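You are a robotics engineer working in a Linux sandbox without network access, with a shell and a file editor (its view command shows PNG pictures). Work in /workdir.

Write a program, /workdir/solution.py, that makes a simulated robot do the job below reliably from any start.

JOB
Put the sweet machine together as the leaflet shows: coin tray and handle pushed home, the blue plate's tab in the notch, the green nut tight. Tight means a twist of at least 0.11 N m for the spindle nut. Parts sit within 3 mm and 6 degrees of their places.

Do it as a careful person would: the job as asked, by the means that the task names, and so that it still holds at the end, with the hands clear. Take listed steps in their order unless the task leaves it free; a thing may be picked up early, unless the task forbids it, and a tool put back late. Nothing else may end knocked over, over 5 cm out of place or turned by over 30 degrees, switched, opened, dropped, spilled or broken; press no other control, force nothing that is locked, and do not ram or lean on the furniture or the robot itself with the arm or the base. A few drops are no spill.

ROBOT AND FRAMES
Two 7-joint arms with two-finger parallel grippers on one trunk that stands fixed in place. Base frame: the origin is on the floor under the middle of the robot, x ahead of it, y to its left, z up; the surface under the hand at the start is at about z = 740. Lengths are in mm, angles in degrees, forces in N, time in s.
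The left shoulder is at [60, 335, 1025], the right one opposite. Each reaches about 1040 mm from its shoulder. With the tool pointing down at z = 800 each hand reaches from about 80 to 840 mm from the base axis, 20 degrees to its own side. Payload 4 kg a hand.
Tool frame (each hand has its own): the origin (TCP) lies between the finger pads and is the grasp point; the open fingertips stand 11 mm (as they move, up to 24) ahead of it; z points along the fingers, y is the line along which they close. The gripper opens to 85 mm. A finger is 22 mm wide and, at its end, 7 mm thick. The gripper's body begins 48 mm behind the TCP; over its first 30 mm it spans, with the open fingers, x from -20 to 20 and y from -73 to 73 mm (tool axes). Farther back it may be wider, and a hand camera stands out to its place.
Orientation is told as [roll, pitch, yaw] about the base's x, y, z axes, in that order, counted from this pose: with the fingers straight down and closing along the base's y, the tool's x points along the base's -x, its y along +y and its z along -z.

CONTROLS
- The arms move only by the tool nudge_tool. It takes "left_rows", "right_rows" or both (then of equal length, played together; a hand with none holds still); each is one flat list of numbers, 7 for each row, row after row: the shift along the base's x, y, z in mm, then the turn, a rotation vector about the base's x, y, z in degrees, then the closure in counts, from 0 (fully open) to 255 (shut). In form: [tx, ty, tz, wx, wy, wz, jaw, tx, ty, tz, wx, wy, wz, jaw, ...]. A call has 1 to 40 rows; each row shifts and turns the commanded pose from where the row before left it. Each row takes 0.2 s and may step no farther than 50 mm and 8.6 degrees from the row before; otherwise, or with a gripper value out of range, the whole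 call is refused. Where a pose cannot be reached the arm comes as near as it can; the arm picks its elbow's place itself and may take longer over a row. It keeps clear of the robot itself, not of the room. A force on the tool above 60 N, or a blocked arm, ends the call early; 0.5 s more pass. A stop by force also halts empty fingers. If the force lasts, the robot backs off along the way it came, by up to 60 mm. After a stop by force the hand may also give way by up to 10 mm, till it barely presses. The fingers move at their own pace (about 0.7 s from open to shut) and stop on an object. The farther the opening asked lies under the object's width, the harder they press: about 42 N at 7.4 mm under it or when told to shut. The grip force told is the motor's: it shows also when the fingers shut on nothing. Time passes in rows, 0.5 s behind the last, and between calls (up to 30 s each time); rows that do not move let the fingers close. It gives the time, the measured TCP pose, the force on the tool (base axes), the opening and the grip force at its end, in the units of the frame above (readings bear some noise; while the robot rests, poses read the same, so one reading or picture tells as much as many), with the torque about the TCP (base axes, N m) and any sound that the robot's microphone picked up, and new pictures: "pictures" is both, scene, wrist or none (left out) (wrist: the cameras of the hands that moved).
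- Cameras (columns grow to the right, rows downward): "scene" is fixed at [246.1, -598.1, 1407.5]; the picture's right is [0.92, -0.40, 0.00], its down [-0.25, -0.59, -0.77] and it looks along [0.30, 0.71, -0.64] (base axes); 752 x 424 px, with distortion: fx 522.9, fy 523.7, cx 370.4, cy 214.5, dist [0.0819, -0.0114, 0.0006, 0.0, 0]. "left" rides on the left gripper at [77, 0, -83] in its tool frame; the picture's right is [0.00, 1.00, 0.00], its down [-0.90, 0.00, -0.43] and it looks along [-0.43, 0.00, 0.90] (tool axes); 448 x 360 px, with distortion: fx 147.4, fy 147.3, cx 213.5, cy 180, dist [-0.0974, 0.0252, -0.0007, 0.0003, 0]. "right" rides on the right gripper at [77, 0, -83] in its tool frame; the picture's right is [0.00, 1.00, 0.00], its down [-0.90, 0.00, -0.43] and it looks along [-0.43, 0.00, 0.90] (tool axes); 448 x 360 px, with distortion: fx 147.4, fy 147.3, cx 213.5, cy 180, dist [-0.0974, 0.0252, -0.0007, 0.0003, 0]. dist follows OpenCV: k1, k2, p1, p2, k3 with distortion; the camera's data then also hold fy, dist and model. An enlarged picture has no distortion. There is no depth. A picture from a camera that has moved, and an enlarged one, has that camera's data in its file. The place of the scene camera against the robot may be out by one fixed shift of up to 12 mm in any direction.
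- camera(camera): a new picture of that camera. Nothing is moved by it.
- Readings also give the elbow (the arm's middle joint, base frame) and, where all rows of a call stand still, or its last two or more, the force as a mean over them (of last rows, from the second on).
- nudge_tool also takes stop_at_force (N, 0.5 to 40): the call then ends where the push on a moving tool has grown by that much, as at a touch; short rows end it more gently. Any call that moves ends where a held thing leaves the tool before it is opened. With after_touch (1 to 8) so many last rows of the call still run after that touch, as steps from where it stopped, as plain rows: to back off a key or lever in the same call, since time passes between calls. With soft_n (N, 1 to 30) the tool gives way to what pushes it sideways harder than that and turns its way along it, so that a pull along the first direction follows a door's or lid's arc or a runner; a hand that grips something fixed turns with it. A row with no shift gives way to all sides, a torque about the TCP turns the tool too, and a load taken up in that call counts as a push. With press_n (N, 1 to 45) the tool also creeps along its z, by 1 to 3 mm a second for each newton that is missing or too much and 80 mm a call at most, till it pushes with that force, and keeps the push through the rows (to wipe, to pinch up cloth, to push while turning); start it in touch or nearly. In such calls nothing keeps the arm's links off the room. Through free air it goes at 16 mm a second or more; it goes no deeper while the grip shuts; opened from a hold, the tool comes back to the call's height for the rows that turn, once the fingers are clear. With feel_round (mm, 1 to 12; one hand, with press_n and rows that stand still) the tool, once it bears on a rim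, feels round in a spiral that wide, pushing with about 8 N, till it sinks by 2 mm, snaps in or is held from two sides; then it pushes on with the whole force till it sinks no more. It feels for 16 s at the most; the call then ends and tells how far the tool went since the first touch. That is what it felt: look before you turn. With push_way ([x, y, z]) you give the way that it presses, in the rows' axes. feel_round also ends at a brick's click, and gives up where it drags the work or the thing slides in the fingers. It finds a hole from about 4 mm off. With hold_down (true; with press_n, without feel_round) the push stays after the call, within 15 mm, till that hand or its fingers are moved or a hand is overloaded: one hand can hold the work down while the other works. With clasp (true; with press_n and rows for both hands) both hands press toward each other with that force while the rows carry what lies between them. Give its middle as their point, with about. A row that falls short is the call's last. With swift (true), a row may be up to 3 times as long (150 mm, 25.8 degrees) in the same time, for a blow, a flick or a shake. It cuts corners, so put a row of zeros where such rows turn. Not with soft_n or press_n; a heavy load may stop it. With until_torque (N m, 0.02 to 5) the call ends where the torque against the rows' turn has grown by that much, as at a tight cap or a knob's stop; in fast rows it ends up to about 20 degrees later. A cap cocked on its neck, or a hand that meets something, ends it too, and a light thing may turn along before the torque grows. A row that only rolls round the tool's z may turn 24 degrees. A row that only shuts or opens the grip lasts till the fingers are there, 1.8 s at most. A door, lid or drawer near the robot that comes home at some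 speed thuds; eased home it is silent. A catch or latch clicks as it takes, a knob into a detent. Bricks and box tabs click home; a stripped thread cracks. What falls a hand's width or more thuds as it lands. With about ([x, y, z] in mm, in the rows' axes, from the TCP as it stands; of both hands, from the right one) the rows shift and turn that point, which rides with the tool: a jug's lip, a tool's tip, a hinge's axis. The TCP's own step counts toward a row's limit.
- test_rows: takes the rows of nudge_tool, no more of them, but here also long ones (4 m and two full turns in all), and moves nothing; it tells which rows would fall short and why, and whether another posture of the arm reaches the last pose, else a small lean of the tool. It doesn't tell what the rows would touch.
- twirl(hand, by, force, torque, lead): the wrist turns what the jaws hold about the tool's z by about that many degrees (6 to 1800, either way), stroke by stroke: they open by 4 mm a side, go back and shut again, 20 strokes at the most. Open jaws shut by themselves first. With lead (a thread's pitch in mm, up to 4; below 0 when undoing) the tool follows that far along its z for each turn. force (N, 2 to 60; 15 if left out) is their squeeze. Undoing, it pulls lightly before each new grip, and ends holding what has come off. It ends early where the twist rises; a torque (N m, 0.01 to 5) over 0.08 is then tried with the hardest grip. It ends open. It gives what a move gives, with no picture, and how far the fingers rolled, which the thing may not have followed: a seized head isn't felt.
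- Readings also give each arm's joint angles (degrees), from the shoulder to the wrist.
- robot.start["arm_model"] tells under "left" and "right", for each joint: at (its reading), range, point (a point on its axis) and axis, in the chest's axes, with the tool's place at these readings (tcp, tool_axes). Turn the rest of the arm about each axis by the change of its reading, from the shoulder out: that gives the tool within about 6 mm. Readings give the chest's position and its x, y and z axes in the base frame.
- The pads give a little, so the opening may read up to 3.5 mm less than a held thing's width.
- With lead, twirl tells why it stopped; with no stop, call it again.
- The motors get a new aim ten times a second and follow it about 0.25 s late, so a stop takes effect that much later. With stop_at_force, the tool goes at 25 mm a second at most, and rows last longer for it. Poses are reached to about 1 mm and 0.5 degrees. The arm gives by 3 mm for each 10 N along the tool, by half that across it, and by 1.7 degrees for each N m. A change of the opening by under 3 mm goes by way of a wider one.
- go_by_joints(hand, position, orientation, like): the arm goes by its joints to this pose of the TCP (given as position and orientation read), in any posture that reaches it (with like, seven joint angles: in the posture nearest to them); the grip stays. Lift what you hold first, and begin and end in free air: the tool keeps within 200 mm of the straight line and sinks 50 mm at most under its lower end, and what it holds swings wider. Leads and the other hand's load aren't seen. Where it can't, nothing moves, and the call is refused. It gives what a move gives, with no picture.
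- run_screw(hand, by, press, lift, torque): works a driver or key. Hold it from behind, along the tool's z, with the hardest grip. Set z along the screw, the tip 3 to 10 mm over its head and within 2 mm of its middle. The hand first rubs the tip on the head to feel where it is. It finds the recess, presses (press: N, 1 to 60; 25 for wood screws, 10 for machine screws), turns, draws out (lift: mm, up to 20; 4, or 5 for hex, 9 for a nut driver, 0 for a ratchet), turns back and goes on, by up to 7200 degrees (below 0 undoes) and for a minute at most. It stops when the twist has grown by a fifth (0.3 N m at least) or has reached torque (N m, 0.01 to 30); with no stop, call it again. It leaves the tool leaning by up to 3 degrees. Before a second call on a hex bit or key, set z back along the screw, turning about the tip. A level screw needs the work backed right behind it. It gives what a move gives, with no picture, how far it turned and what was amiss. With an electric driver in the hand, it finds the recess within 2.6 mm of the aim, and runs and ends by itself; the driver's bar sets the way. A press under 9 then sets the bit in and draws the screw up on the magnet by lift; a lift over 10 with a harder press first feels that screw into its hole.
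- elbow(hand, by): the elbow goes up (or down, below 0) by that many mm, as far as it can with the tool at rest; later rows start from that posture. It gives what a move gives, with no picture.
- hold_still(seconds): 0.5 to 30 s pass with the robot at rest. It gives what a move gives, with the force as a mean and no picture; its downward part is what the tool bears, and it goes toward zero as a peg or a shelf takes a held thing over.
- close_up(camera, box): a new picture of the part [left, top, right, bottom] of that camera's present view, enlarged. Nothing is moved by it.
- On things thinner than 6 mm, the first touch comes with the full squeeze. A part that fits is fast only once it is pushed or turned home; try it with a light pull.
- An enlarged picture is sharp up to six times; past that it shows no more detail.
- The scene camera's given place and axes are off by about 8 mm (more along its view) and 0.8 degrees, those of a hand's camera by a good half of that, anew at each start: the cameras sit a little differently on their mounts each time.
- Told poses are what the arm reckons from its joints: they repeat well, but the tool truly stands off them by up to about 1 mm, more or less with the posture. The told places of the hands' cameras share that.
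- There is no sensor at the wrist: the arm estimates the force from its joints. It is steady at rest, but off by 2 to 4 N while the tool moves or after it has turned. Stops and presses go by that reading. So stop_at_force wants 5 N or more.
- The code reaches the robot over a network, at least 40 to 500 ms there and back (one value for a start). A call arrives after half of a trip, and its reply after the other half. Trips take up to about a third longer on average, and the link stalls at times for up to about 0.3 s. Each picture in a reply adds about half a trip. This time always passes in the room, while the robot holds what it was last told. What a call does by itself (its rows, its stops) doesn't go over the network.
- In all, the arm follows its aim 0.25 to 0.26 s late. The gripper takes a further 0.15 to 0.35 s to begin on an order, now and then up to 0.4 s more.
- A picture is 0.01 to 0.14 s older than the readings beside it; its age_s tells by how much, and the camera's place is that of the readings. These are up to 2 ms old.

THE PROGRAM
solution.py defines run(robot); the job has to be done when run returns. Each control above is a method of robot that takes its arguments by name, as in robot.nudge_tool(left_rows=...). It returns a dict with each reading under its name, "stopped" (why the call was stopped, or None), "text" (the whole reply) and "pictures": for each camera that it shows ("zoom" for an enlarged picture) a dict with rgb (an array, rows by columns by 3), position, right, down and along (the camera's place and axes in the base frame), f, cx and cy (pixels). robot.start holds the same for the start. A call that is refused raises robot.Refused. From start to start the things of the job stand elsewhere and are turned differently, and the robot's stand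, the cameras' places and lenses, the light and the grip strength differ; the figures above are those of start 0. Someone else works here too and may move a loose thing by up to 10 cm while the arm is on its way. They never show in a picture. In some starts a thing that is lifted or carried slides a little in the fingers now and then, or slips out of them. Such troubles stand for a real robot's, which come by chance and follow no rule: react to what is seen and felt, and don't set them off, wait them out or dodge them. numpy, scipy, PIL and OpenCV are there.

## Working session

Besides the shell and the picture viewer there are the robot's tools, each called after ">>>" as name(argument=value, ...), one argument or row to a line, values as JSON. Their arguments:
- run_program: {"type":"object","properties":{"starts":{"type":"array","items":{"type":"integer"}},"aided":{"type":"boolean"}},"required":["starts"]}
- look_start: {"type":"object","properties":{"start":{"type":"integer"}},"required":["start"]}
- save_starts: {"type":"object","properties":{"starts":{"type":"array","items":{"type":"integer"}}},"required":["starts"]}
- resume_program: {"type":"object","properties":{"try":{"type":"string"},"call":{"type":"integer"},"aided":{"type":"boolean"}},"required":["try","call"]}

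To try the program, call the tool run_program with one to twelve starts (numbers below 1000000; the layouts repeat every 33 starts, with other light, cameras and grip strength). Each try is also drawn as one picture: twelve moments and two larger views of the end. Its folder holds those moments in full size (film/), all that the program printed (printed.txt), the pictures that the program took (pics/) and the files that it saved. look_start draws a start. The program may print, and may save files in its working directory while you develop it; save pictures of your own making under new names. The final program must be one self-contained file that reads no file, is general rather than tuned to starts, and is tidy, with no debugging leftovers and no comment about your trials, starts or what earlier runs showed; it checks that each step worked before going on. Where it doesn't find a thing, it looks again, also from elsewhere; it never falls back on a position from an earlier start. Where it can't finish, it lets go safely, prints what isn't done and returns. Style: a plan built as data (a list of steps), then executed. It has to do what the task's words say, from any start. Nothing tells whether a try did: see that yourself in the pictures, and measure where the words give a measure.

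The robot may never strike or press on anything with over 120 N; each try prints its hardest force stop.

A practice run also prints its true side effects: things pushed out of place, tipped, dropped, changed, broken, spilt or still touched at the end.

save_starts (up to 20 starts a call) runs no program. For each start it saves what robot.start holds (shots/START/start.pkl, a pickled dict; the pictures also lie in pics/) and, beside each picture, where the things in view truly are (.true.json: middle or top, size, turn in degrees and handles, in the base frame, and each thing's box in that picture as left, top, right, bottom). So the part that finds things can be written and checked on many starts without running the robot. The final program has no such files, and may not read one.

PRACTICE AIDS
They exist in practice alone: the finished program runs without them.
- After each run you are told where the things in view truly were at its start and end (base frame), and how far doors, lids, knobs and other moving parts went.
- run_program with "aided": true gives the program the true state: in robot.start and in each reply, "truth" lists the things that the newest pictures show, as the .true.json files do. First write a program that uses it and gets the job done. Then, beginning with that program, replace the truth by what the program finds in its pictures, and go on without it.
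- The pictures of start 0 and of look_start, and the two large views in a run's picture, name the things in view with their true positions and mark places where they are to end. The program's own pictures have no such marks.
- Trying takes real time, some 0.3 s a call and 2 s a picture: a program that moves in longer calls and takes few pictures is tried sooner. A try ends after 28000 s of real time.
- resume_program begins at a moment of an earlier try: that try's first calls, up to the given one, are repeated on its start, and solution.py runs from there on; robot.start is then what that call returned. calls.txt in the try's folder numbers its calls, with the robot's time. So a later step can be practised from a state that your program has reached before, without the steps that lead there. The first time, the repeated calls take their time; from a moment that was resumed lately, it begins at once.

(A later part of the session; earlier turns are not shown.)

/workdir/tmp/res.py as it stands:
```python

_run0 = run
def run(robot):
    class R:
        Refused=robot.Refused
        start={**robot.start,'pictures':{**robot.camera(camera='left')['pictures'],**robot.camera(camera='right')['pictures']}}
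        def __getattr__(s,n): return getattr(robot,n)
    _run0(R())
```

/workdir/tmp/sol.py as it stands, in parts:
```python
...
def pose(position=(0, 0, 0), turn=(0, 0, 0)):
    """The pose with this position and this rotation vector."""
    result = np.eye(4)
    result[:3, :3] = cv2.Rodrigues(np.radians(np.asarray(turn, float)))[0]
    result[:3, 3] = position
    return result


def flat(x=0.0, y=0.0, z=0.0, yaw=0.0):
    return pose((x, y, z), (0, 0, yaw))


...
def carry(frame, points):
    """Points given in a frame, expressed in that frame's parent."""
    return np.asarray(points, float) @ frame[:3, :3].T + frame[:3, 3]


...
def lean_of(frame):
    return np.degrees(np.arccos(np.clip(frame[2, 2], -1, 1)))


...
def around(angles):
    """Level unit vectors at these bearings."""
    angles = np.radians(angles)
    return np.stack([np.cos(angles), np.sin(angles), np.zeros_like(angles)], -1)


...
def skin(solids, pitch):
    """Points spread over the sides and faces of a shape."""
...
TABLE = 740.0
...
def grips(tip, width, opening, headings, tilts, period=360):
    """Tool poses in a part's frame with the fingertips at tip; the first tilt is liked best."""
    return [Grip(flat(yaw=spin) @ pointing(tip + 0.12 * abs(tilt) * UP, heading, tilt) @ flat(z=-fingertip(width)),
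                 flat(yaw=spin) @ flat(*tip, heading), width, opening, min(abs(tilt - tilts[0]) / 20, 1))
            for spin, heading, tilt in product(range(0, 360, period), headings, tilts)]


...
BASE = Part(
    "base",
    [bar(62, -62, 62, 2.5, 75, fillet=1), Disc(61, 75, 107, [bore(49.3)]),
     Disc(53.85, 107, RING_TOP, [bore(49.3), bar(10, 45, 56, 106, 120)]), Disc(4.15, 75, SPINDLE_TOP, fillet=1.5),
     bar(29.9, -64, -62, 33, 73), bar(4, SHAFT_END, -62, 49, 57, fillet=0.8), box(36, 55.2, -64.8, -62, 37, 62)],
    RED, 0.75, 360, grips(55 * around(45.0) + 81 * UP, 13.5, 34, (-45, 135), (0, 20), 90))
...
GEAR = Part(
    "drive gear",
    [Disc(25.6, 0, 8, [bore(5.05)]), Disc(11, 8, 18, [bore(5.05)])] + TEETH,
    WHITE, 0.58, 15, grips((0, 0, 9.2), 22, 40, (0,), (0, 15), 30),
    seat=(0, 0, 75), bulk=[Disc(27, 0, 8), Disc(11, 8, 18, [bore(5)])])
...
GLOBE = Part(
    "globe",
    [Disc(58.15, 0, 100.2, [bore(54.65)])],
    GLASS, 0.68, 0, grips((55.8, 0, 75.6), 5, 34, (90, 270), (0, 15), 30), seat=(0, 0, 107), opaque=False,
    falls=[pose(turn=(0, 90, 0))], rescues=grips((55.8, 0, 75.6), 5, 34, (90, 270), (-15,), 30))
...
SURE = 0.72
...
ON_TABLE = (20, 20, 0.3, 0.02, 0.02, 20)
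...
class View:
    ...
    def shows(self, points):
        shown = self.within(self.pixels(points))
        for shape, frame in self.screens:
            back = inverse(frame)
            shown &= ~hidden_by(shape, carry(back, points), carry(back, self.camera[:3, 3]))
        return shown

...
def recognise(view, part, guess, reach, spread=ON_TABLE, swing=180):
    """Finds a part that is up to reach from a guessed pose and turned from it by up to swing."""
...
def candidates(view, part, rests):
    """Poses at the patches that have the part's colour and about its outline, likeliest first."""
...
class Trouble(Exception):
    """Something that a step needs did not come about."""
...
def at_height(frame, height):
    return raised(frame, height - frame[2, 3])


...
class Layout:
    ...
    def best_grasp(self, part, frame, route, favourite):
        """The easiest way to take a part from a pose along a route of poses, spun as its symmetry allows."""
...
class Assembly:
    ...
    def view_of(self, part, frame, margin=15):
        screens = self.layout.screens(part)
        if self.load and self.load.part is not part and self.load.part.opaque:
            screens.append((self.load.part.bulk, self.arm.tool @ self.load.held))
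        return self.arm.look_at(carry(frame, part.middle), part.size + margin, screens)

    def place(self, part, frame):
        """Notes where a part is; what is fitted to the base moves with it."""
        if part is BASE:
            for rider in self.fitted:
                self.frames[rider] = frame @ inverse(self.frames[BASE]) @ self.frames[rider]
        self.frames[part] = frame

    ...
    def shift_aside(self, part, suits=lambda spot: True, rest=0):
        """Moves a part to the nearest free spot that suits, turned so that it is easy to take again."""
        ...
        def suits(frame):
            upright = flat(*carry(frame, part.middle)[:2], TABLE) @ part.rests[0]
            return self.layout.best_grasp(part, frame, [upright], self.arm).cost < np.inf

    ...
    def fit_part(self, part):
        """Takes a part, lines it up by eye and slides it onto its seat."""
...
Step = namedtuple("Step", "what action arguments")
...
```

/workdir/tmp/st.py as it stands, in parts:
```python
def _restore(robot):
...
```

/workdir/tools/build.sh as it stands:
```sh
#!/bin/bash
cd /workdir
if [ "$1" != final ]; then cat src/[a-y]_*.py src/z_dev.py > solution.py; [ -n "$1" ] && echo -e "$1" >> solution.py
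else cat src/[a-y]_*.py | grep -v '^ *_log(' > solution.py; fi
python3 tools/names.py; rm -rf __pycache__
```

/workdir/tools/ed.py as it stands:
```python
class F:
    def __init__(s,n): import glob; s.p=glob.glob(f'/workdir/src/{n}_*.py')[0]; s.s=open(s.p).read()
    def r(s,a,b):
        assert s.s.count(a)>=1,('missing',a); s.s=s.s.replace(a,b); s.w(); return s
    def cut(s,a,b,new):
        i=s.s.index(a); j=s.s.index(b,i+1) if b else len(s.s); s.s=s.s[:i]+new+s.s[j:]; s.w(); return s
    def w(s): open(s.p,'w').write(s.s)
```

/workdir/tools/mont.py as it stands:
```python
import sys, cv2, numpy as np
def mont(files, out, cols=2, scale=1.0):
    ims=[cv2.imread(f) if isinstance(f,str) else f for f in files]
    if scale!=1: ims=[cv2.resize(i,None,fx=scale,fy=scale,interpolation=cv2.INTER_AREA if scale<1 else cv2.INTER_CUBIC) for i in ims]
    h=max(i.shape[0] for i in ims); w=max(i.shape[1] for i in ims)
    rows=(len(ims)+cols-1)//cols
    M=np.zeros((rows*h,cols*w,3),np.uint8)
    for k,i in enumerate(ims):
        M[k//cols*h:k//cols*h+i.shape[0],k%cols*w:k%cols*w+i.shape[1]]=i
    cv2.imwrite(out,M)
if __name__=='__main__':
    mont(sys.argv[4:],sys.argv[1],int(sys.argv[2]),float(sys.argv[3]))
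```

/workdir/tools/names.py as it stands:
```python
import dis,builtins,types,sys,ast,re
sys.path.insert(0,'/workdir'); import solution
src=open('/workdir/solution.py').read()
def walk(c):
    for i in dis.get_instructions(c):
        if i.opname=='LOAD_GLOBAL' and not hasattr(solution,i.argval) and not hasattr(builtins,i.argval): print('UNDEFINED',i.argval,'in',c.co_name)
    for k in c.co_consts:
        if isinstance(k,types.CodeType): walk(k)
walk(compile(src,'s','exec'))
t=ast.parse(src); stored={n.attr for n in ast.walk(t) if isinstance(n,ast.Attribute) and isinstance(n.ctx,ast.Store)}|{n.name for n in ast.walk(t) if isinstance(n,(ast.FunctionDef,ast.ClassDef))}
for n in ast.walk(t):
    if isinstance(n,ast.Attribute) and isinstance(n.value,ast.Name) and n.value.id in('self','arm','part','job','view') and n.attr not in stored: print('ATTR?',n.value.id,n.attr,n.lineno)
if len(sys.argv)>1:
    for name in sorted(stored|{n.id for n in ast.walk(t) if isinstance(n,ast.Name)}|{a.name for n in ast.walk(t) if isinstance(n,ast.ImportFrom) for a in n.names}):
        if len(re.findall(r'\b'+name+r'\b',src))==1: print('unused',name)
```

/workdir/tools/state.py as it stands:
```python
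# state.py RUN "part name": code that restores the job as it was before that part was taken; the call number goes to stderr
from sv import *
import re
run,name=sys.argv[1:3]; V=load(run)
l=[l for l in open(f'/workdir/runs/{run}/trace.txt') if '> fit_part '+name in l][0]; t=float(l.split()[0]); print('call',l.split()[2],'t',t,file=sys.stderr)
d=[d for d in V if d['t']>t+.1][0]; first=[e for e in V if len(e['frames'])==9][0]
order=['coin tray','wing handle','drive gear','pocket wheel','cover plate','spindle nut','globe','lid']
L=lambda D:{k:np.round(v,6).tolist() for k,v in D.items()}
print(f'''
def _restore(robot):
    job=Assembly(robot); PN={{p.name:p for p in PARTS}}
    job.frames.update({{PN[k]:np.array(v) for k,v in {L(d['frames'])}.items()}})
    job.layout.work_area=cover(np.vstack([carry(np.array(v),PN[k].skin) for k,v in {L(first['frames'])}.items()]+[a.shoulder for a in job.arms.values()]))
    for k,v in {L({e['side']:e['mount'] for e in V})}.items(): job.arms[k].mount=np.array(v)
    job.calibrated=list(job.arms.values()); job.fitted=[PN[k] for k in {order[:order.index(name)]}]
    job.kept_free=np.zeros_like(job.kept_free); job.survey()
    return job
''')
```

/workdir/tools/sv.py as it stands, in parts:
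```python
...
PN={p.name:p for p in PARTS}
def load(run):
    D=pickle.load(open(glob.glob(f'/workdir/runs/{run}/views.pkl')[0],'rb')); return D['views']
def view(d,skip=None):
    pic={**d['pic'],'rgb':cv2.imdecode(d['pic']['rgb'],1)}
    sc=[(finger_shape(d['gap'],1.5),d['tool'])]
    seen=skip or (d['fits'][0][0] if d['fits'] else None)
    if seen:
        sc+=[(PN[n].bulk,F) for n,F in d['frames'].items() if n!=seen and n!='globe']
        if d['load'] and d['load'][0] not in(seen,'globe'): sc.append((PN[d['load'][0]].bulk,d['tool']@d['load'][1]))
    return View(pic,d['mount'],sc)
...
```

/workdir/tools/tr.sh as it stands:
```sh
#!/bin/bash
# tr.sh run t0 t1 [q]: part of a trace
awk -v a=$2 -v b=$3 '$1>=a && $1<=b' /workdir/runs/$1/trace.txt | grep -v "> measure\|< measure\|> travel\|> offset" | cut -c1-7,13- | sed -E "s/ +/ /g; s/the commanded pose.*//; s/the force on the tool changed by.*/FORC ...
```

```bash
cd /workdir; cp -r src tmp/src_049; cat > /tmp/e.py <<'EOF'
from ed import F
b=F('b')
b.r('''    Falls are the turns by which it may come to lie otherwise; the rescues are the grips to stand it up again.
''','''    Falls are the turns by which it may come to lie otherwise; the rescues are the grips to stand it up again.
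    Ends are the ways up in which it is the same.
''')
b.r('''                 lookalikes=(), falls=(), rescues=()):''','''                 lookalikes=(), falls=(), rescues=(), ends=(flat(),)):''')
b.r('''        self.lookalikes, self.skin = lookalikes, skin(self.bulk, 10)''','''        self.lookalikes, self.ends, self.skin = lookalikes, ends, skin(self.bulk, 10)''')
b.r('''        self.rests = [flat(*-carry(turn, self.middle)[:2], -carry(turn, self.skin)[:, 2].min()) @ turn for turn in falls]
        self.rests.insert(0, flat(*-self.middle[:2]))
''','''        self.rests = [flat(*-self.middle[:2])] + [self.resting(turn) for turn in falls]
        self.perches = [self.resting(pose(turn=lean * around(way)) @ rest)
                        for rest, lean, way in product(self.rests, (8, 20), np.arange(0.0, 360, 45))]

    def resting(self, turn):
        """The pose in which the part, turned so, touches z = 0 with its middle over the origin."""
        return flat(*-carry(turn, self.middle)[:2], -carry(turn, self.skin)[:, 2].min()) @ turn
''')
b.r('''rescues=grips((55.8, 0, 75.6), 5, 34, (90, 270), (-15,), 30))''','''rescues=grips((55.8, 0, 75.6), 5, 34, (90, 270), (-15,), 30),
    ends=(flat(), pose((0, 0, 100.2), (180, 0, 0))))''')
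c=F('c')
c.r('''ON_SPINDLE =''','''PERCHED = (20, 20, 8, 8, 8, 20)
ON_SPINDLE =''')
f=F('f')
f.r('''        self.fitted, self.lifted, self.calibrated, self.kept_free = [], [], [], ~self.layout.strange
''','''        self.fitted, self.lifted, self.lost, self.calibrated, self.kept_free = [], [], [], [], ~self.layout.strange
''')
f.r('''        From above an upturned part shows the upright outline as well, so a fallen pose wins a near tie.
''','''        From above an upturned part shows the upright outline as well, so a fallen pose wins a near tie.
        A part that has slipped and is found nowhere flat on the table may be perched on something.
''')
f.r('''        options = candidates(wide, part, rests)
''','''        options = candidates(wide, part, rests)
        if part in self.lost:
            rests, spread = rests + part.perches, PERCHED
''')
f.r('''                        self.place(part, at_height(found.frame, TABLE + rest[2, 3]))
''','''                        self.place(part, found.frame if part in self.lost else at_height(found.frame, TABLE + rest[2, 3]))
''')
f.r('''            missing = [part.name for part in merits if not merits[part] and not (part is BASE and GEAR in self.fitted)]
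''','''            missing = [part for part in merits if not merits[part] and not (part is BASE and GEAR in self.fitted)]
''')
f.r('''        raise Trouble("found no " + ", no ".join(missing))
''','''        self.lost = [part for part in missing if part in self.lifted]
        raise Trouble("found no " + ", no ".join(part.name for part in missing))
''')
f.r('''        before = self.frames[part]
        found = recognise(self.view_of(part, before), part, before, 15, swing=swing)
''','''        before, spread = self.frames[part], PERCHED if part in self.lost else ON_TABLE
        found = recognise(self.view_of(part, before), part, before, 15, spread, swing)
''')
f.r('''        self.lifted.append(self.load.part)
''','''        self.lifted.append(self.load.part)
        self.lost = [part for part in self.lost if part is not self.load.part]
''')
f.r('''        def suits(frame):
            upright = flat(*carry(frame, part.middle)[:2], TABLE) @ part.rests[0]
            return self.layout.best_grasp(part, frame, [upright], self.arm).cost < np.inf

        if not suits(self.frames[part]):
            self.shift_aside(part, suits, rest=1)
''','''        def effort(frame):
            upright = flat(*carry(frame, part.middle)[:2], TABLE) @ part.rests[0]
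            return self.layout.best_grasp(part, frame, [upright], self.arm).cost

        self.frames[part] = min((self.frames[part] @ end for end in part.ends), key=effort)
        if np.isinf(effort(self.frames[part])):
            self.shift_aside(part, lambda spot: effort(spot) < np.inf, rest=1)
''')
EOF
cd tools; PYTHONPATH=.:$PYTHONPATH python3 /tmp/e.py; cd ..; tools/build.sh; cat tools/sv.py | head -50
```

```text
# sv.py run views... : overlays of logged fits
from dev import *
PN={p.name:p for p in PARTS}
def load(run):
    D=pickle.load(open(glob.glob(f'/workdir/runs/{run}/views.pkl')[0],'rb')); return D['views']
def view(d,skip=None):
    pic={**d['pic'],'rgb':cv2.imdecode(d['pic']['rgb'],1)}
    sc=[(finger_shape(d['gap'],1.5),d['tool'])]
    seen=skip or (d['fits'][0][0] if d['fits'] else None)
    if seen:
        sc+=[(PN[n].bulk,F) for n,F in d['frames'].items() if n!=seen and n!='globe']
        if d['load'] and d['load'][0] not in(seen,'globe'): sc.append((PN[d['load'][0]].bulk,d['tool']@d['load'][1]))
    return View(pic,d['mount'],sc)
if __name__=='__main__':
    ims=[];raw=False
    for a in sys.argv[1:]:
        if a=='raw': raw=not raw
        elif 'start' in a: V=load(a)
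        else:
            for i in range(int(a.split('-')[0]),int(a.split('-')[-1])+1):
                d=V[i]; v=view(d); f=d['fits'][-1:] 
                ims.append(label(draw(v,[] if raw else [(PN[x[0]],x[2]) for x in f],1),'v%d %s'%(i,' '.join('%s %.2f'%x[:2] for x in f))))
    mont(ims,'/workdir/tmp/a.png',min(len(ims),4 if len(ims)!=6 else 3),1 if len(ims)<=6 else .8)
```

```bash
cd /workdir/tools; cat dev.py | head -30; cat > perch.py <<'EOF'
# perch.py RUN part view...: perched search on logged views
from sv import *
import time
from multiprocessing import Pool
run,name=sys.argv[1:3]; V=load(run); part=PN[name]
def one(i):
    d=V[i]
    if not d['fits'] or d['fits'][0][0]!=name: return None
    v=view(d); t=time.process_time()
    h,w=v.image.shape[:2]
    middle=carry(max(d['fits'],key=lambda f:f[1])[2],part.middle)
    res=[recognise(v,part,flat(*middle[:2],TABLE)@rest,15,PERCHED) for rest in part.rests+part.perches]
    res=[r for r in res if r.score]
    if not res: return None
    res.sort(key=lambda r:-r.score); b=res[0]
    return 'v%d %s mid %s lean %.0f shown %.2f cpu %.1f'%(i,np.round([r.score for r in res[:5]],2),np.round(carry(b.frame,part.middle),1),lean_of(b.frame),v.shows(carry(b.frame,part.skin)).mean(),time.process_time()-t)
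a,b=map(int,sys.argv[3].split('-'))
with Pool(4) as p:
    for r in p.map(one,range(a,b+1),1):
        if r: print(r)
EOF
nproc; time python3 perch.py 049_start83 globe 94-115 | head -20
```

```text
import sys,pickle,time,os,glob
sys.path[:0]=['/workdir/tools']
from mont import mont
_src=''.join(open(f).read() for f in sorted(glob.glob('/workdir/src/[a-y]_*.py')))
open('/workdir/tmp/sol.py','w').write(_src); sys.path.insert(0,'/workdir/tmp')
from sol import *
import sol
np.set_printoptions(precision=2,suppress=True,linewidth=200)
TN={BASE:'sweet machine base',TRAY:'coin tray',HANDLE:'wing handle',GEAR:'drive gear',WHEEL:'pocket wheel',PLATE:'cover plate',NUT:'spindle nut',GLOBE:'sweet machine globe',LID:'sweet machine lid'}
def tpose(part,t):
    return flat(*t['centre'],t['yaw'])@pose(-part.middle*(1,1,0)-UP*(t['centre'][2]-t['foot_top_z'][0]))
def draw(v,items,k=1.5):
    im=cv2.resize(v.image[...,::-1].astype(np.uint8),None,fx=k,fy=k,interpolation=cv2.INTER_CUBIC)
    for part,F in items:
        if F is None: continue
        for u in (v.edges(part,F,max(1.3,2.5/v.scale(F[:3,3])))[1]+.5)*k-.5: cv2.circle(im,(int(u[0]*16),int(u[1]*16)),12,(255,0,255) if part is NUT else (0,255,0),-1,cv2.LINE_AA,4)
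    return im
def label(im,t):
    cv2.putText(im,t,(3,16),0,.55,(0,0,0),3); cv2.putText(im,t,(3,16),0,.55,(0,255,255),1); return im
2
v94 [0.71 0.71 0.71 0.7  0.7 ] mid [288.   36.  798.3] lean 90 shown 0.45 cpu 20.5
v95 [0.71 0.71 0.71 0.71 0.71] mid [ 745.6 -169.4  803.4] lean 90 shown 1.00 cpu 22.4
v98 [0.95 0.95 0.95 0.95 0.95] mid [594.9 352.  805.7] lean 82 shown 1.00 cpu 23.1
v99 [1.14 1.14 1.13 1.13 1.1 ] mid [334.5  20.3 789.5] lean 90 shown 0.39 cpu 20.6
v103 [1.08 1.08 1.08 1.08 1.08] mid [594.6 351.8 805.3] lean 82 shown 1.00 cpu 22.7
v106 [0.72 0.72 0.67 0.67 0.66] mid [927.1 -22.7 802.3] lean 99 shown 0.91 cpu 22.4
v107 [0.61 0.61 0.61 0.6  0.6 ] mid [ 528.8 -170.2  795.8] lean 92 shown 1.00 cpu 22.1
v108 [0.73 0.72 0.71 0.71 0.71] mid [ 675.4 -170.8  804.9] lean 88 shown 1.00 cpu 21.3
v111 [0.53 0.48 0.48 0.48 0.48] mid [ 737.  -193.4  806.1] lean 113 shown 0.70 cpu 18.1
v112 [0.69 0.69 0.56 0.56 0.56] mid [ 651.3 -292.8  805.2] lean 99 shown 1.00 cpu 19.4
v113 [0.63 0.63 0.55 0.55 0.51] mid [ 659.1 -394.3  804.3] lean 81 shown 1.00 cpu 19.5
real	1m57.617s
user	3m52.630s
sys	0m0.178s
```

```bash
cd /workdir; cat > /tmp/e.py <<'EOF'
from ed import F
b=F('b')
b.r("product(self.rests, (8, 20), np.arange(0.0, 360, 45))","product(self.rests, (10, 25), np.arange(0.0, 360, 60))")
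f=F('f')
f.r('''        options = candidates(wide, part, rests)
        if part in self.lost:
            rests, spread = rests + part.perches, PERCHED
''','''        options, needed = candidates(wide, part, rests), SURE
        if part in self.lost:
            rests, spread, needed = rests + part.perches, PERCHED, 0.85
''')
f.r("if (found.score > SURE and merit > to_beat","if (found.score > needed and merit > to_beat")
EOF
cd tools; PYTHONPATH=.:$PYTHONPATH python3 /tmp/e.py; cd ..; tools/build.sh; python3 tools/state.py 049_start83 globe > tmp/st.py; cat >> tmp/st.py <<'EOF'
def _run(robot):
    global PLAN, Assembly
    S=Assembly.survey; Assembly.survey=lambda s:None
    job=_restore(robot); Assembly.survey=S
    job.arm=job.arms['left']; job.lifted=list(job.fitted)+[GLOBE]; job.doubtful=GLOBE; job.frames.pop(GLOBE)
    def fail(job,state=[0]):
        state[0]+=1
        if state[0]==1: raise Trouble('slipped')
        job.fit_part(GLOBE)
    PLAN=[Step('globe',fail,())]+PLAN[-2:]
    Assembly=lambda r:job
    _run1(robot)
EOF
tail -32 src/z_dev.py; python3 tools/sv.py 049_start83 95 99 108
```

```text
    _log('  FIT v%d' % view.n, part.name, '%.2f' % r.score, _P(r.frame), 'n%d' % len(guesses), e)
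    return r
_ft = fit
def fit(views, part, guess, spread, reaches, pivot=None):
    r = _ft(views, part, guess, spread, reaches, pivot)
    if len(spread) > 6: _log('  MOUNT', _f(r[1], 2))
    return r
class _Robot:
    def __init__(self, r): self.r = r; self.start = r.start; self.Refused = r.Refused
    def __getattr__(self, name):
        def call(**k):
            try: r = getattr(self.r, name)(**k)
            except self.r.Refused as e: _log('REFUSED', name, e); raise
            _S['calls'] += 1; _S['t'] = r.get('t', _S['t'])
            if r.get('truth'): _S['truth'].update({t['name']: t for t in r['truth']})
            if name == 'test_rows' and 'every row is in reach' not in r: _log('  TEST', r['text'][:260].replace('\n', ' '))
            if name in ('nudge_tool', 'go_by_joints', 'hold_still'):
                h = k.get('hand') or ('left' if 'left_rows' in k else 'right' if 'right_rows' in k else _S['job'].arm.side); rows = np.reshape(k.get(h+'_rows', []), (-1, 7))
                x = [(q, r[q]) for q in r if not q.startswith(('stopped','left_','right_','chest','right joints','left joints')) and q not in ('text','pictures','truth','t')]
                _log('  .', name[0], h[0], len(rows), _f(rows[:, :3].sum(0)), {q: v for q, v in k.items() if 'rows' not in q and np.size(v) == 1} or '', '->', _f(r[h+'_position']), _f(r[h+'_orientation']), 'e', _f(np.array(r[h+'_position'])-_S['job'].arms[h].aim[:3,3]-rows[:, :3].sum(0)), 'F', _f(r[h+'_ft_force'], 0), 'Tz', r[h+'_ft_torque'][2], 'g', r[h+'_finger_gap'], '%.0f' % r[h+'_gripper_force'], 'q', _f(r[h+'_joint angles'], 0), (r['stopped'] or '')[11:100], x or '')
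            return r
        return call
_ai = Assembly.__init__
def _ainit(self, robot): _S['job'] = self; _ai(self, robot)
Assembly.__init__ = _ainit
_run = run
def run(robot):
    try: _run(_Robot(robot))
    except Exception: _log(_tb.format_exc()); print(_tb.format_exc()[-700:])
    finally:
        L = _S['job'].layout
        _pk.dump(dict(views=_S['views'], maps=(L.bare_depth, L.strange_depth, L.strange)), open('views.pkl', 'wb')); print('t', _S['t'], 'real', round(_tm.time()-_S['t0']), 'views', len(_S['views']))call 338 t 599.6
```

View /workdir/tmp/a.png

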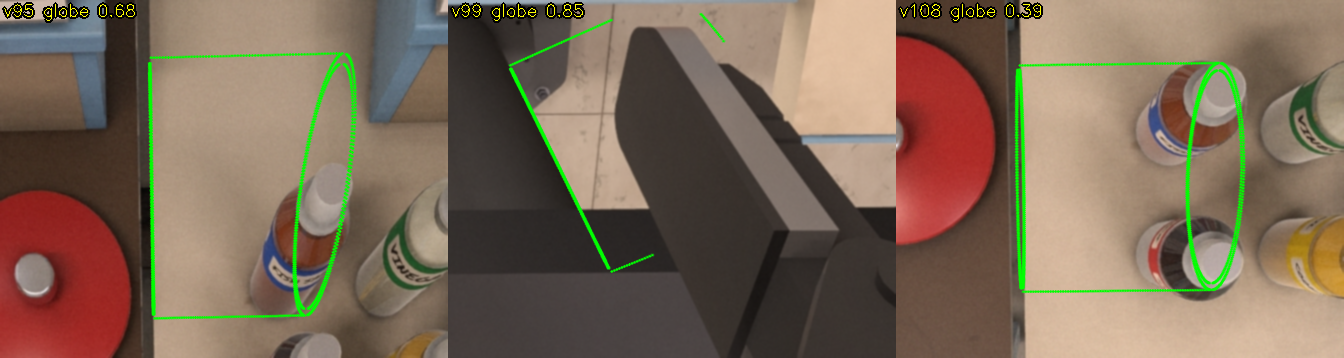

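```bash
cd /workdir; grep -h "FIT" runs/0[3-4]*/trace.txt | grep -E "TRUE d\[-?[0-3]\.[0-9] -?[0-3]\.[0-9]\] y-?[0-9]+ l(9[0-9]|8[0-9]|1[0-9][0-9]) " | awk '{print $6,$7,$8,$12,$13,$14}' | head -30; echo; grep -h "FIT" runs/0[3-4]*/trace.txt | grep globe | grep -E " l90 " | awk '{print $7, $12}' | sort -r | head -20 | tr '\n' ';'
```

```text
globe 0.19 [491.5 l0.0 n1 TRUE
globe 0.18 [485.3 l0.0 n1 TRUE
globe 0.19 [491.6 l0.0 n1 TRUE
globe 0.18 [484.7 l0.0 n1 TRUE
globe 0.19 [485.5 l0.0 n1 TRUE
globe 0.20 [485.5 l0.0 n1 TRUE
spindle nut 1.25 y22.2 l0.0 n3
spindle nut 1.23 h158.1 t0.0 n3
wing handle 0.97 y65.3 l0.0 n3
wing handle 0.80 y72.0 l90.0 n3
wing handle 0.85 y68.2 l90.0 n3
globe 0.19 [486.8 l0.0 n1 TRUE
spindle nut 1.23 y-22.5 l0.0 n3
spindle nut 1.22 h157.3 t0.0 n3
wing handle 1.12 y68.6 l0.0 n3
wing handle 0.98 y-109.1 l90.0 n3
wing handle 1.15 h-109.3 t90.0 n3
spindle nut 1.25 y22.4 l0.0 n3
spindle nut 1.23 h157.4 t0.0 n3
wing handle 1.12 y68.2 l0.0 n3
wing handle 0.84 y72.1 l90.0 n3
wing handle 0.86 y71.6 l90.0 n3
globe 0.19 [486.2 l0.0 n1 TRUE
spindle nut 1.24 y22.4 l0.0 n3
spindle nut 1.23 h157.2 t0.0 n3
wing handle 1.12 y67.5 l0.0 n3
wing handle 1.19 h-109.5 t90.0 n3
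spindle nut 1.24 y22.2 l0.0 n3
spindle nut 1.22 h156.9 t0.0 n3
wing handle 1.12 y67.7 l0.0 n3

1.13 l90.0;1.13 l90.0;1.12 l90.0;1.11 l90.0;1.11 l90.0;1.10 l90.0;1.10 l90.0;1.09 t90.0;1.09 t90.0;1.09 t90.0;1.09 t90.0;1.09 t90.0;1.09 l90.0;1.09 l90.0;1.08 l90.0;1.08 l90.0;1.07 l90.0;1.07 l90.0;1.04 l90.0;1.02 l90.0;
```

```bash
cd /workdir; cat > /tmp/e.py <<'EOF'
from ed import F
f=F('f')
f.r('''        options, needed = candidates(wide, part, rests), SURE
        if part in self.lost:
            rests, spread, needed = rests + part.perches, PERCHED, 0.85
''','''        options, lost = candidates(wide, part, rests), part in self.lost
        if lost:
            rests, spread = rests + part.perches, PERCHED
''')
f.r("if (found.score > needed and merit > to_beat","if (found.score > (CERTAIN if lost or lean_of(rest) > 45 else SURE) and merit > to_beat")
f.r("found.frame if part in self.lost else at_height","found.frame if lost else at_height")
f.r("        if found.score < 0.85:\n","        if found.score < CERTAIN:\n")
F('c').r("SURE = 0.72","SURE, CERTAIN = 0.72, 0.85")
EOF
cd tools; PYTHONPATH=.:$PYTHONPATH python3 /tmp/e.py; cd ..; tools/build.sh; (echo "_run1=_run"; cat tmp/st.py tmp/res.py) >> solution.py; python3 -c "import solution"
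```

```text
(no output)
```

>>> resume_program(
  try="049_start83",
  call=350,
  aided=true,
)

```text
start 83: the program ran to its end; ended at 1027 s after 161 calls; force stops 1, the hardest at 61 N; side effects: none; picture: runs/050_start83/film.png
truly, at the start (base frame, mm): sweet machine base middle [704.0, 117.0, 813.0], turned -86.0 degrees; coin tray middle [553.0, 65.0, 753.0], turned -85.0 degrees; wing handle middle [588.0, 167.0, 748.0], turned -103.0 degrees; drive gear middle [429.0, 282.0, 749.0], turned 33.0 degrees; pocket wheel middle [549.0, 294.0, 751.0], turned -39.0 degrees; cover plate middle [500.0, -45.0, 747.0], turned -167.0 degrees; sweet machine globe middle [706.0, 298.0, 790.0], turned -100.0 degrees; sweet machine lid middle [705.0, -43.0, 761.0], turned -86.0 degrees; spindle nut middle [494.0, 142.0, 748.0], turned -63.0 degrees; square post middle [590.0, 430.0, 841.0], turned -90.0 degrees; brass thumb nut middle [485.0, 400.0, 748.0], turned 90.0 degrees; square post middle [670.0, 430.0, 841.0], turned -90.0 degrees; brass thumb nut middle [450.0, 460.0, 748.0], turned 90.0 degrees; small soy sauce bottle middle [635.0, -210.0, 801.0], turned 3.0 degrees; bottle cap middle [532.0, -230.0, 749.0], turned 90.0 degrees; small cooking oil bottle middle [635.0, -285.0, 801.0], turned -16.0 degrees
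truly, at the end (base frame, mm): sweet machine base middle [704.0, 117.0, 813.0], turned -86.0 degrees; coin tray middle [681.0, 115.0, 758.0], turned -86.0 degrees; wing handle middle [633.0, 112.0, 792.0], turned -86.0 degrees; drive gear middle [712.0, 118.0, 824.0], turned -1.0 degrees; pocket wheel middle [712.0, 117.0, 844.0], turned -86.0 degrees; cover plate middle [731.0, 118.0, 862.0], turned -89.0 degrees; sweet machine globe middle [501.0, 125.0, 799.0], turned -106.0 degrees; sweet machine lid middle [705.0, -43.0, 761.0], turned -86.0 degrees; spindle nut middle [713.0, 117.0, 878.0], turned -41.0 degrees; square post middle [592.0, 451.0, 841.0], turned -99.0 degrees; brass thumb nut middle [485.0, 400.0, 748.0], turned 90.0 degrees; square post middle [671.0, 439.0, 841.0], turned -99.0 degrees; bottle cap middle [544.0, -410.0, 749.0], turned 90.0 degrees; bottle cap middle [532.0, -350.0, 749.0], turned 90.0 degrees; bottle caddy middle [660.0, -480.0, 775.0], turned -90.0 degrees; post block middle [631.0, 445.0, 754.0], turned -99.0 degrees
globe: slipped
globe: found no globe
globe: the globe is not firm in the fingers
globe: the globe is not where it was
globe: the globe is not where it was
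globe: the globe is not firm in the fingers
Not done: globe; put the lid on; take the hands away
t 1027.3 real 692 views 62
```

```bash
cd /workdir; grep -n "stand_up\|TROUBLE" runs/050_start83/trace.txt | cut -c1-120 | head; t=$(grep -m1 "stand_up" runs/050_start83/trace.txt | awk '{print $1}'); tools/tr.sh 050_start83 $t 1100 | grep -v "FIT.* base\|FIT.* lid" | awk '/FIT/{k=$4; if(k==last)next; last=k} {print}' | head -75 | cut -c1-175
```

```text
64: 691.4  390   47   TROUBLE found no globe
198: 755.1  462   70  > stand_up globe
210: 784.6  473   77     TROUBLE the globe is not firm in the fingers
309: 828.1  528   95  > stand_up globe
342: 847.9  546  100      TROUBLE the globe is not where it was
441: 906.9  603  119  > stand_up globe
474: 926.3  620  124      TROUBLE the globe is not where it was
573: 986.0  677  143  > stand_up globe
586:1017.0  688  151     TROUBLE the globe is not firm in the fingers
 755.1 67 . n l 13 [20 -310 60] -> [490.1 180.8 1069.4] [0.2 10.4 -179.9] e [0.1 0.8 -0.6] F [1 1 -2] Tz 0.17 g 85.2 0 
 755.1 70 FIT v31 globe 0.23 [594.6 365.2 737.4] y0 l0.6 n1 TRUE d[-1.4 14.2] y174 l82 z730
 755.1 70 > fit_part globe
 755.1 70 > stand_up globe
 755.1 70 > shift_aside globe
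 755.1 70 > take globe .
 774.5 72 . n l 16 [56.2 122.8 -179.4] -> [546.4 302.9 890.7] [-82 55 -172.5] e [0.2 0.1 0.1] F [3 1 0] Tz 0.22 g 34 0 
 774.5 73 FIT v32 globe 0.82 [601.3 401.3 811.7] h87.7 t82.2 n3 TRUE d[5.3 50.3] y174 l82 z730
 779.2 74 . n l 17 [0.7 -32.2 -53.3] -> [547.5 270.3 837.4] [-81.9 55 -172.5] e [0.6 -0.2 0.1] F [2 1 0] Tz 0.32 g 34 0 
 780.9 75 . n l 5 [-0.6 0.2 -0.1] -> [546.6 270.7 837] [-81.9 55 -172.4] e [-0.3 0.2 -0.3] F [2 -1 -2] Tz 0.06 g 34 0 
 783.1 76 . n l 8 [-0.4 31.7 -2.2] {saf14} -> [546.9 302.1 834.8] [-81.8 55 -172] e [0.7 -0.3 -0] F [0 1 1] Tz 0.02 g 34 0 
 784.6 77 . n l 1 [0 0 0] -> [546.4 302.2 834.7] [-81.8 55 -172] e [0.2 -0.2 -0.1] F [1 -0 1] Tz 0.18 g 0 26 
 784.6 77 TROUBLE the globe is not firm in the fingers
 784.6 77 > recover
 784.6 77 > free_hand
 784.6 77 > draw_back 34
 786 78 . n l 1 [0 0 0] -> [546.4 302 834.8] [-81.8 55 -171.9] e [0.2 -0.4 -0] F [1 0 1] Tz 0.02 g 34 0 
 788.1 79 . n l 7 [1.2 -54.8 4.3] -> [547.3 248.1 838.3] [-81.8 54.9 -172] e [-0.1 0.5 -0.9] F [0 2 2] Tz 0.04 g 34 0 
 788.1 79 > survey
 793.3 81 . n l 20 [-77.4 242.4 170.8] -> [470.9 489.4 1009.4] [0.1 -0.1 179.9] e [0.9 -0.6 -0.6] F [-2 0 1] Tz 0.38 g 34 0 
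 797 83 . n r 14 [20 370 60] -> [488.5 -120.2 1070.2] [0 10.9 -179.8] e [-1.5 -0.2 0.2] F [-0 -2 0] Tz -0.01 g 84.8 0 
 797 87 FIT v36 globe 0.27 [728.5 -177.2 738.6] y-0 l0.2 n1 TRUE d[157.5 -555.2] y-108 l90 z719
 797 88 FIT v37 globe 0.14 [564.9 -172.9 738.6] y0 l0.9 n1 TRUE d[-6.1 -550.9] y-108 l90 z719
 823.9 90 . n r 14 [-20 -370 -60] -> [469 -489.8 1008.9] [0 0 179.9] e [-1 0.2 -1.1] F [2 -2 -1] Tz -0.04 g 84.8 0 
 828.1 92 . n l 13 [20 -310 60] -> [490.7 179.4 1069.3] [0.1 10.6 -179.9] e [0.7 -0.6 -0.7] F [1 0 1] Tz 0.45 g 84.8 0 
 828.1 95 FIT v40 globe 0.23 [560.4 366.7 743] y-0 l1.2 n1 TRUE d[-10.6 -11.3] y-108 l90 z719
 828.1 95 > fit_part globe
 828.1 95 > stand_up globe
 828.1 95 > shift_aside globe
 828.1 95 > take globe .
 847.9 97 . n l 18 [35.3 225.2 -160.3] -> [526.7 404.5 908.9] [91.5 -4.7 -123.3] e [1.4 -0.7 -0.8] F [-2 2 3] Tz 0 g 34 0 
 847.9 98 FIT v41 globe 0.50 [617.5 357.2 798.4] y71.4 l90 n3 TRUE d[46.5 -20.8] y-108 l90 z719
 847.9 100 FIT v43 globe 0.14 [692.8 378.2 741.2] y0 l1 n1 TRUE d[121.8 0.2] y-108 l90 z719
 847.9 100 TROUBLE the globe is not where it was
 847.9 100 > recover
 847.9 100 > free_hand
 847.9 100 > draw_back 34
 860.9 101 . n l 1 [0 0 0] -> [526.7 404.5 909] [91.4 -4.8 -123.3] e [1.4 -0.7 -0.7] F [-1 1 4] Tz 0.11 g 34 0 
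 863.1 102 . n l 7 [-46.2 29.9 -1.3] -> [480 434.8 907.7] [91.4 -4.7 -123.3] e [0.9 -0.3 -0.8] F [-0 2 5] Tz -0.08 g 34 0 
 863.1 102 > survey
 863.1 102 > unwind
 865.1 103 . n l 7 [0 0 161.5] -> [480.3 434.1 1069.9] [91.2 -4.7 -123.3] e [1.2 -1 -0.1] F [-1 1 2] Tz -0.04 g 34 0 
 870.9 104 . g l 0 [0 0 0] {'hand': 'left'} -> [649.7 334.7 1124.9] [0 50 -179.9] e [170.6 -100.4 54.9] F [-0 -1 2] Tz 0.21 g 34 0 
 873.9 106 . n l 11 [-179.7 155.3 -114.9] -> [469.6 489.8 1009.6] [0.2 0.1 179.8] e [-0.4 -0.2 -0.4] F [-1 0 2] Tz 0.44 g 34 0 
 877.4 108 . n r 14 [20 370 60] -> [488.6 -120.5 1069.6] [0.1 10.9 -180] e [-1.4 -0.5 -0.4] F [-0 -2 -1] Tz -0.05 g 84.8 0 
 877.4 111 FIT v46 globe 0.28 [728.5 -177.1 735.7] y0 l0.7 n1 TRUE d[157.5 -555.1] y-108 l90 z719
 877.4 112 FIT v47 globe 0.38 [307.7 37.4 733.4] y0 l0.1 n1 TRUE d[-263.3 -340.6] y-108 l90 z719
 902.9 114 . n r 14 [-20 -370 -60] -> [468.9 -490.1 1009.2] [0 0.2 -179.9] e [-1.1 -0.1 -0.8] F [1 -3 -2] Tz 0.04 g 84.8 0 
 906.9 116 . n l 13 [20 -310 60] -> [490.3 180 1069.7] [0.1 11 179.9] e [0.3 0 -0.3] F [-0 0 2] Tz 0.36 g 85.2 0 
 906.9 119 FIT v50 globe 0.24 [560.7 366.3 743.3] y0 l1.4 n1 TRUE d[-10.3 -11.7] y-108 l90 z719
 906.9 119 > fit_part globe
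 906.9 119 > stand_up globe
 906.9 119 > shift_aside globe
 906.9 119 > take globe .
 926.3 121 . n l 18 [35.4 225 -160.3] -> [526.2 405.4 908.4] [91.4 -4.9 -123.2] e [0.8 0.4 -1.3] F [-2 3 3] Tz 0.1 g 34.4 0 
 926.3 122 FIT v51 globe 0.49 [617.4 357.2 798.5] y71.4 l90 n3 TRUE d[46.4 -20.8] y-108 l90 z719
 926.3 124 FIT v53 globe 0.15 [697 376.7 741] y0 l0.7 n1 TRUE d[126 -1.3] y-108 l90 z719
 926.3 124 TROUBLE the globe is not where it was
 926.3 124 > recover
 926.3 124 > free_hand
 926.3 124 > draw_back 34
 938.5 125 . n l 1 [0 0 0] -> [526.2 405.2 908.8] [91.4 -4.8 -123.3] e [0.8 0.2 -0.9] F [-1 2 4] Tz 0.07 g 34.4 0 
 940.6 126 . n l 7 [-46.2 29.9 -1.2] -> [479.7 435.6 908.2] [91.3 -4.8 -123] e [0.5 0.7 -0.2] F [-1 3 4] Tz 0.22 g 34.4 0 
 940.6 126 > survey
 940.6 126 > unwind
 942.6 127 . n l 7 [0 0 161.6] -> [479.3 434.6 1069.9] [91.1 -4.8 -123.1] e [0.1 -0.3 -0.1] F [-0 2 2] Tz 0.08 g 34.4 0 
 949.1 128 . g l 0 [0 0 0] {'hand': 'left'} -> [650 334.8 1124.9] [0.3 49.8 -179.7] e [170.8 -100.1 54.9] F [0 -1 2] Tz 0.33 g 34.4 0 
 952.1 130 . n l 11 [-180 155.2 -114.9] -> [469.9 490.4 1010.3] [-0.1 0.5 179.7] e [-0.1 0.4 0.3] F [0 1 -0] Tz 0.33 g 34.4 0 
 955.6 132 . n r 14 [20 370 60] -> [488.2 -120.3 1069.5] [-0.1 11 179.7] e [-1.8 -0.3 -0.5] F [0 -4 -0] Tz -0.06 g 84.8 0 
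 955.6 135 FIT v56 globe 0.24 [264.6 49.4 738.3] y0 l0.1 n1 TRUE d[-306.4 -328.6] y-108 l90 z719
 955.6 136 FIT v57 globe 0.28 [728.8 -177.4 737.6] y0 l0.4 n1 TRUE d[157.8 -555.4] y-108 l90 z719
 981.8 138 . n r 14 [-20 -370 -60] -> [468.5 -490.3 1009.2] [0 0.2 -179.9] e [-1.5 -0.3 -0.8] F [0 -2 1] Tz 0.01 g 84.8 0 
 986 140 . n l 13 [20 -310 60] -> [490.2 179.7 1069.8] [-0.2 11.2 180] e [0.2 -0.3 -0.2] F [-1 1 1] Tz 0.39 g 85.2 0 
 986 143 FIT v60 globe 0.24 [560.9 366.4 743.6] y0 l1.4 n1 TRUE d[-10.1 -11.6] y-108 l90 z719
 986 143 > fit_part globe
```

View /workdir/runs/050_start83/film.png

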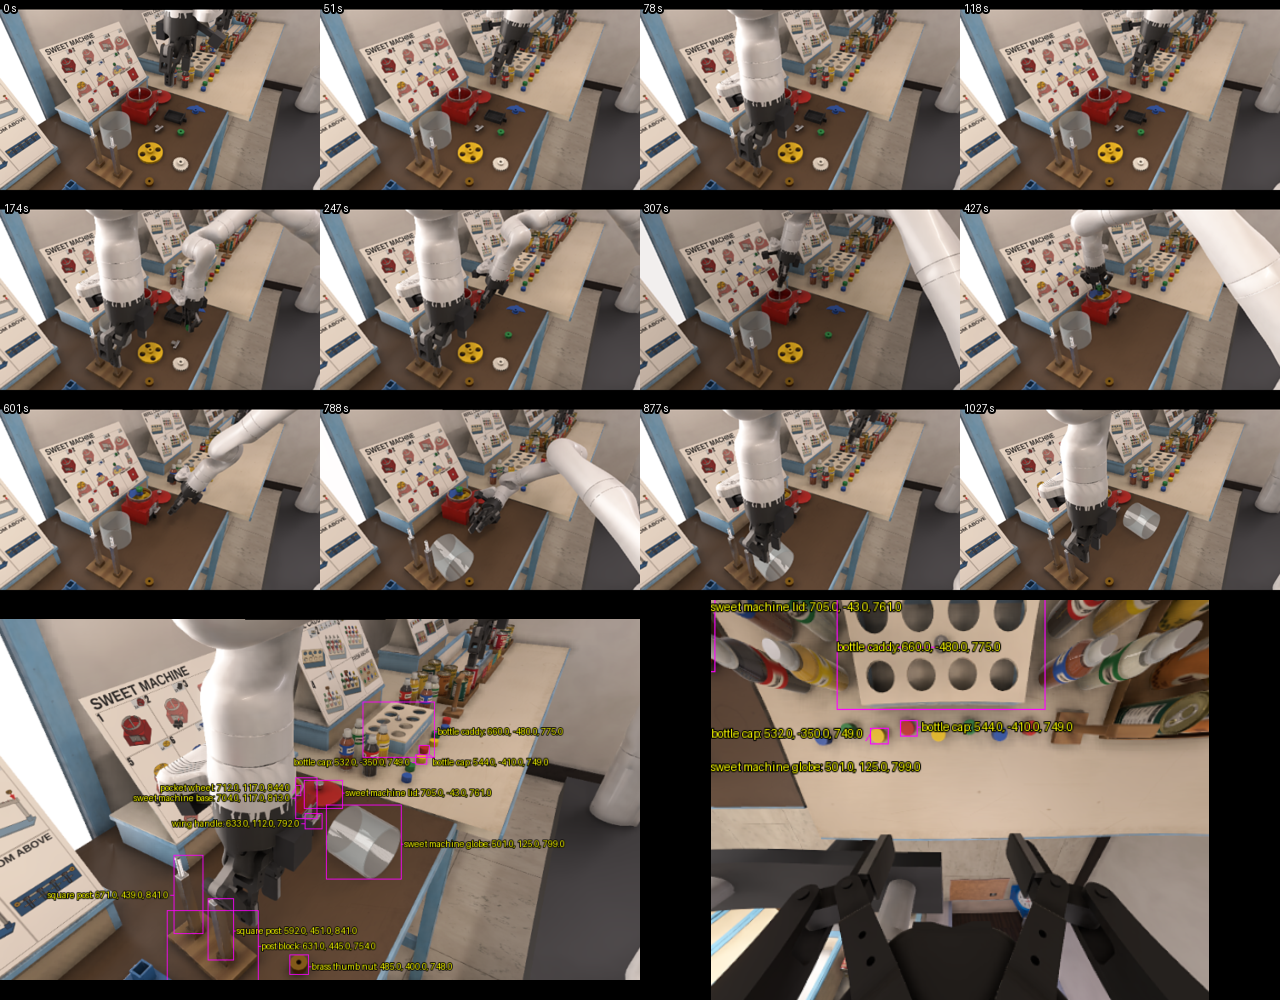

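```bash
cd /workdir; tools/tr.sh 050_start83 987 1020 | grep -v "FIT.* base\|FIT.* lid" | awk '/FIT/{k=$4; if(k==last)next; last=k} {print}' | head -12 | cut -c1-195; grep -n "force on the tool\|blocked" runs/050_start83/trace.txt | cut -c1-250 | head -3; python3 tools/sv.py 050_start83 32 41 42 61
```

```text
1005.5 145 . n l 15 [48.3 265.8 -228.1] -> [538.6 448.4 856] [59.3 66 -141.3] e [0.3 2.6 14.1] F [3 5 34] Tz 0.41 g 35.2 3 
1005.5 146 FIT v61 globe 0.88 [618 363.8 800.1] h-7.6 t89.9 n3 TRUE d[47 -14.2] y-107 l90 z719
1007.7 147 . n l 16 [-28.8 12.4 -47.6] -> [531.6 458.1 852.8] [64.7 66.4 -135.4] e [22.1 -0.1 58.5] F [2 1 2] Tz 0.11 g 37.6 0 row 5 (left hand): the force on the tool passed its limit at 61 N (t
1011.7 148 . n l 17 [-22.1 0.1 -58.5] -> [509.2 457.5 794.9] [63.8 66.5 -136.3] e [-0.3 -0.7 0.6] F [1 1 3] Tz -0.13 g 34.4 0 [('stops so far', '1, the hardest at 61 N')]
1013.3 149 . n l 5 [0.3 0.7 -0.6] -> [509.2 458.1 795.1] [63.8 66.5 -136.3] e [-0.3 -0.1 0.8] F [1 1 4] Tz -0.17 g 34.4 0 [('stops so far', '1, the hardest at 61 N')]
1015.6 150 . n l 8 [29 -11.9 -8.5] {saf14} -> [538.1 445.8 785.7] [63.8 66.5 -136.3] e [-0.1 -0.4 -0.9] F [-2 -0 -0] Tz 0.28 g 34.4 0 [('stops so far', '1, the hardest at 61 N')]
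1017 151 . n l 1 [0 0 0] -> [538 445.7 785.7] [63.8 66.5 -136.2] e [-0.2 -0.5 -0.9] F [-2 -0 -1] Tz 0.26 g 0 25 [('stops so far', '1, the hardest at 61 N')]
1017 151 TROUBLE the globe is not firm in the fingers
1017 151 > free_hand
1017 151 > draw_back 34
1018.3 152 . n l 1 [0 0 0] -> [538 445.7 785.7] [63.8 66.5 -136.3] e [-0.2 -0.5 -0.9] F [-2 -0 -0] Tz 0.35 g 34 0 [('stops so far', '1, the hardest at 61 N')]
581:1007.7  684  147       . n l 16 [-28.8 12.4 -47.6]  -> [531.6 458.1 852.8] [64.7 66.4 -135.4] e [22.1 -0.1 58.5] F [2 1 2] Tz 0.11 g 37.6 0 q [-100 103 -70 128 5 -10 84] row 5 (left hand): the force on the tool passed its limit at 61 N (the readi
```

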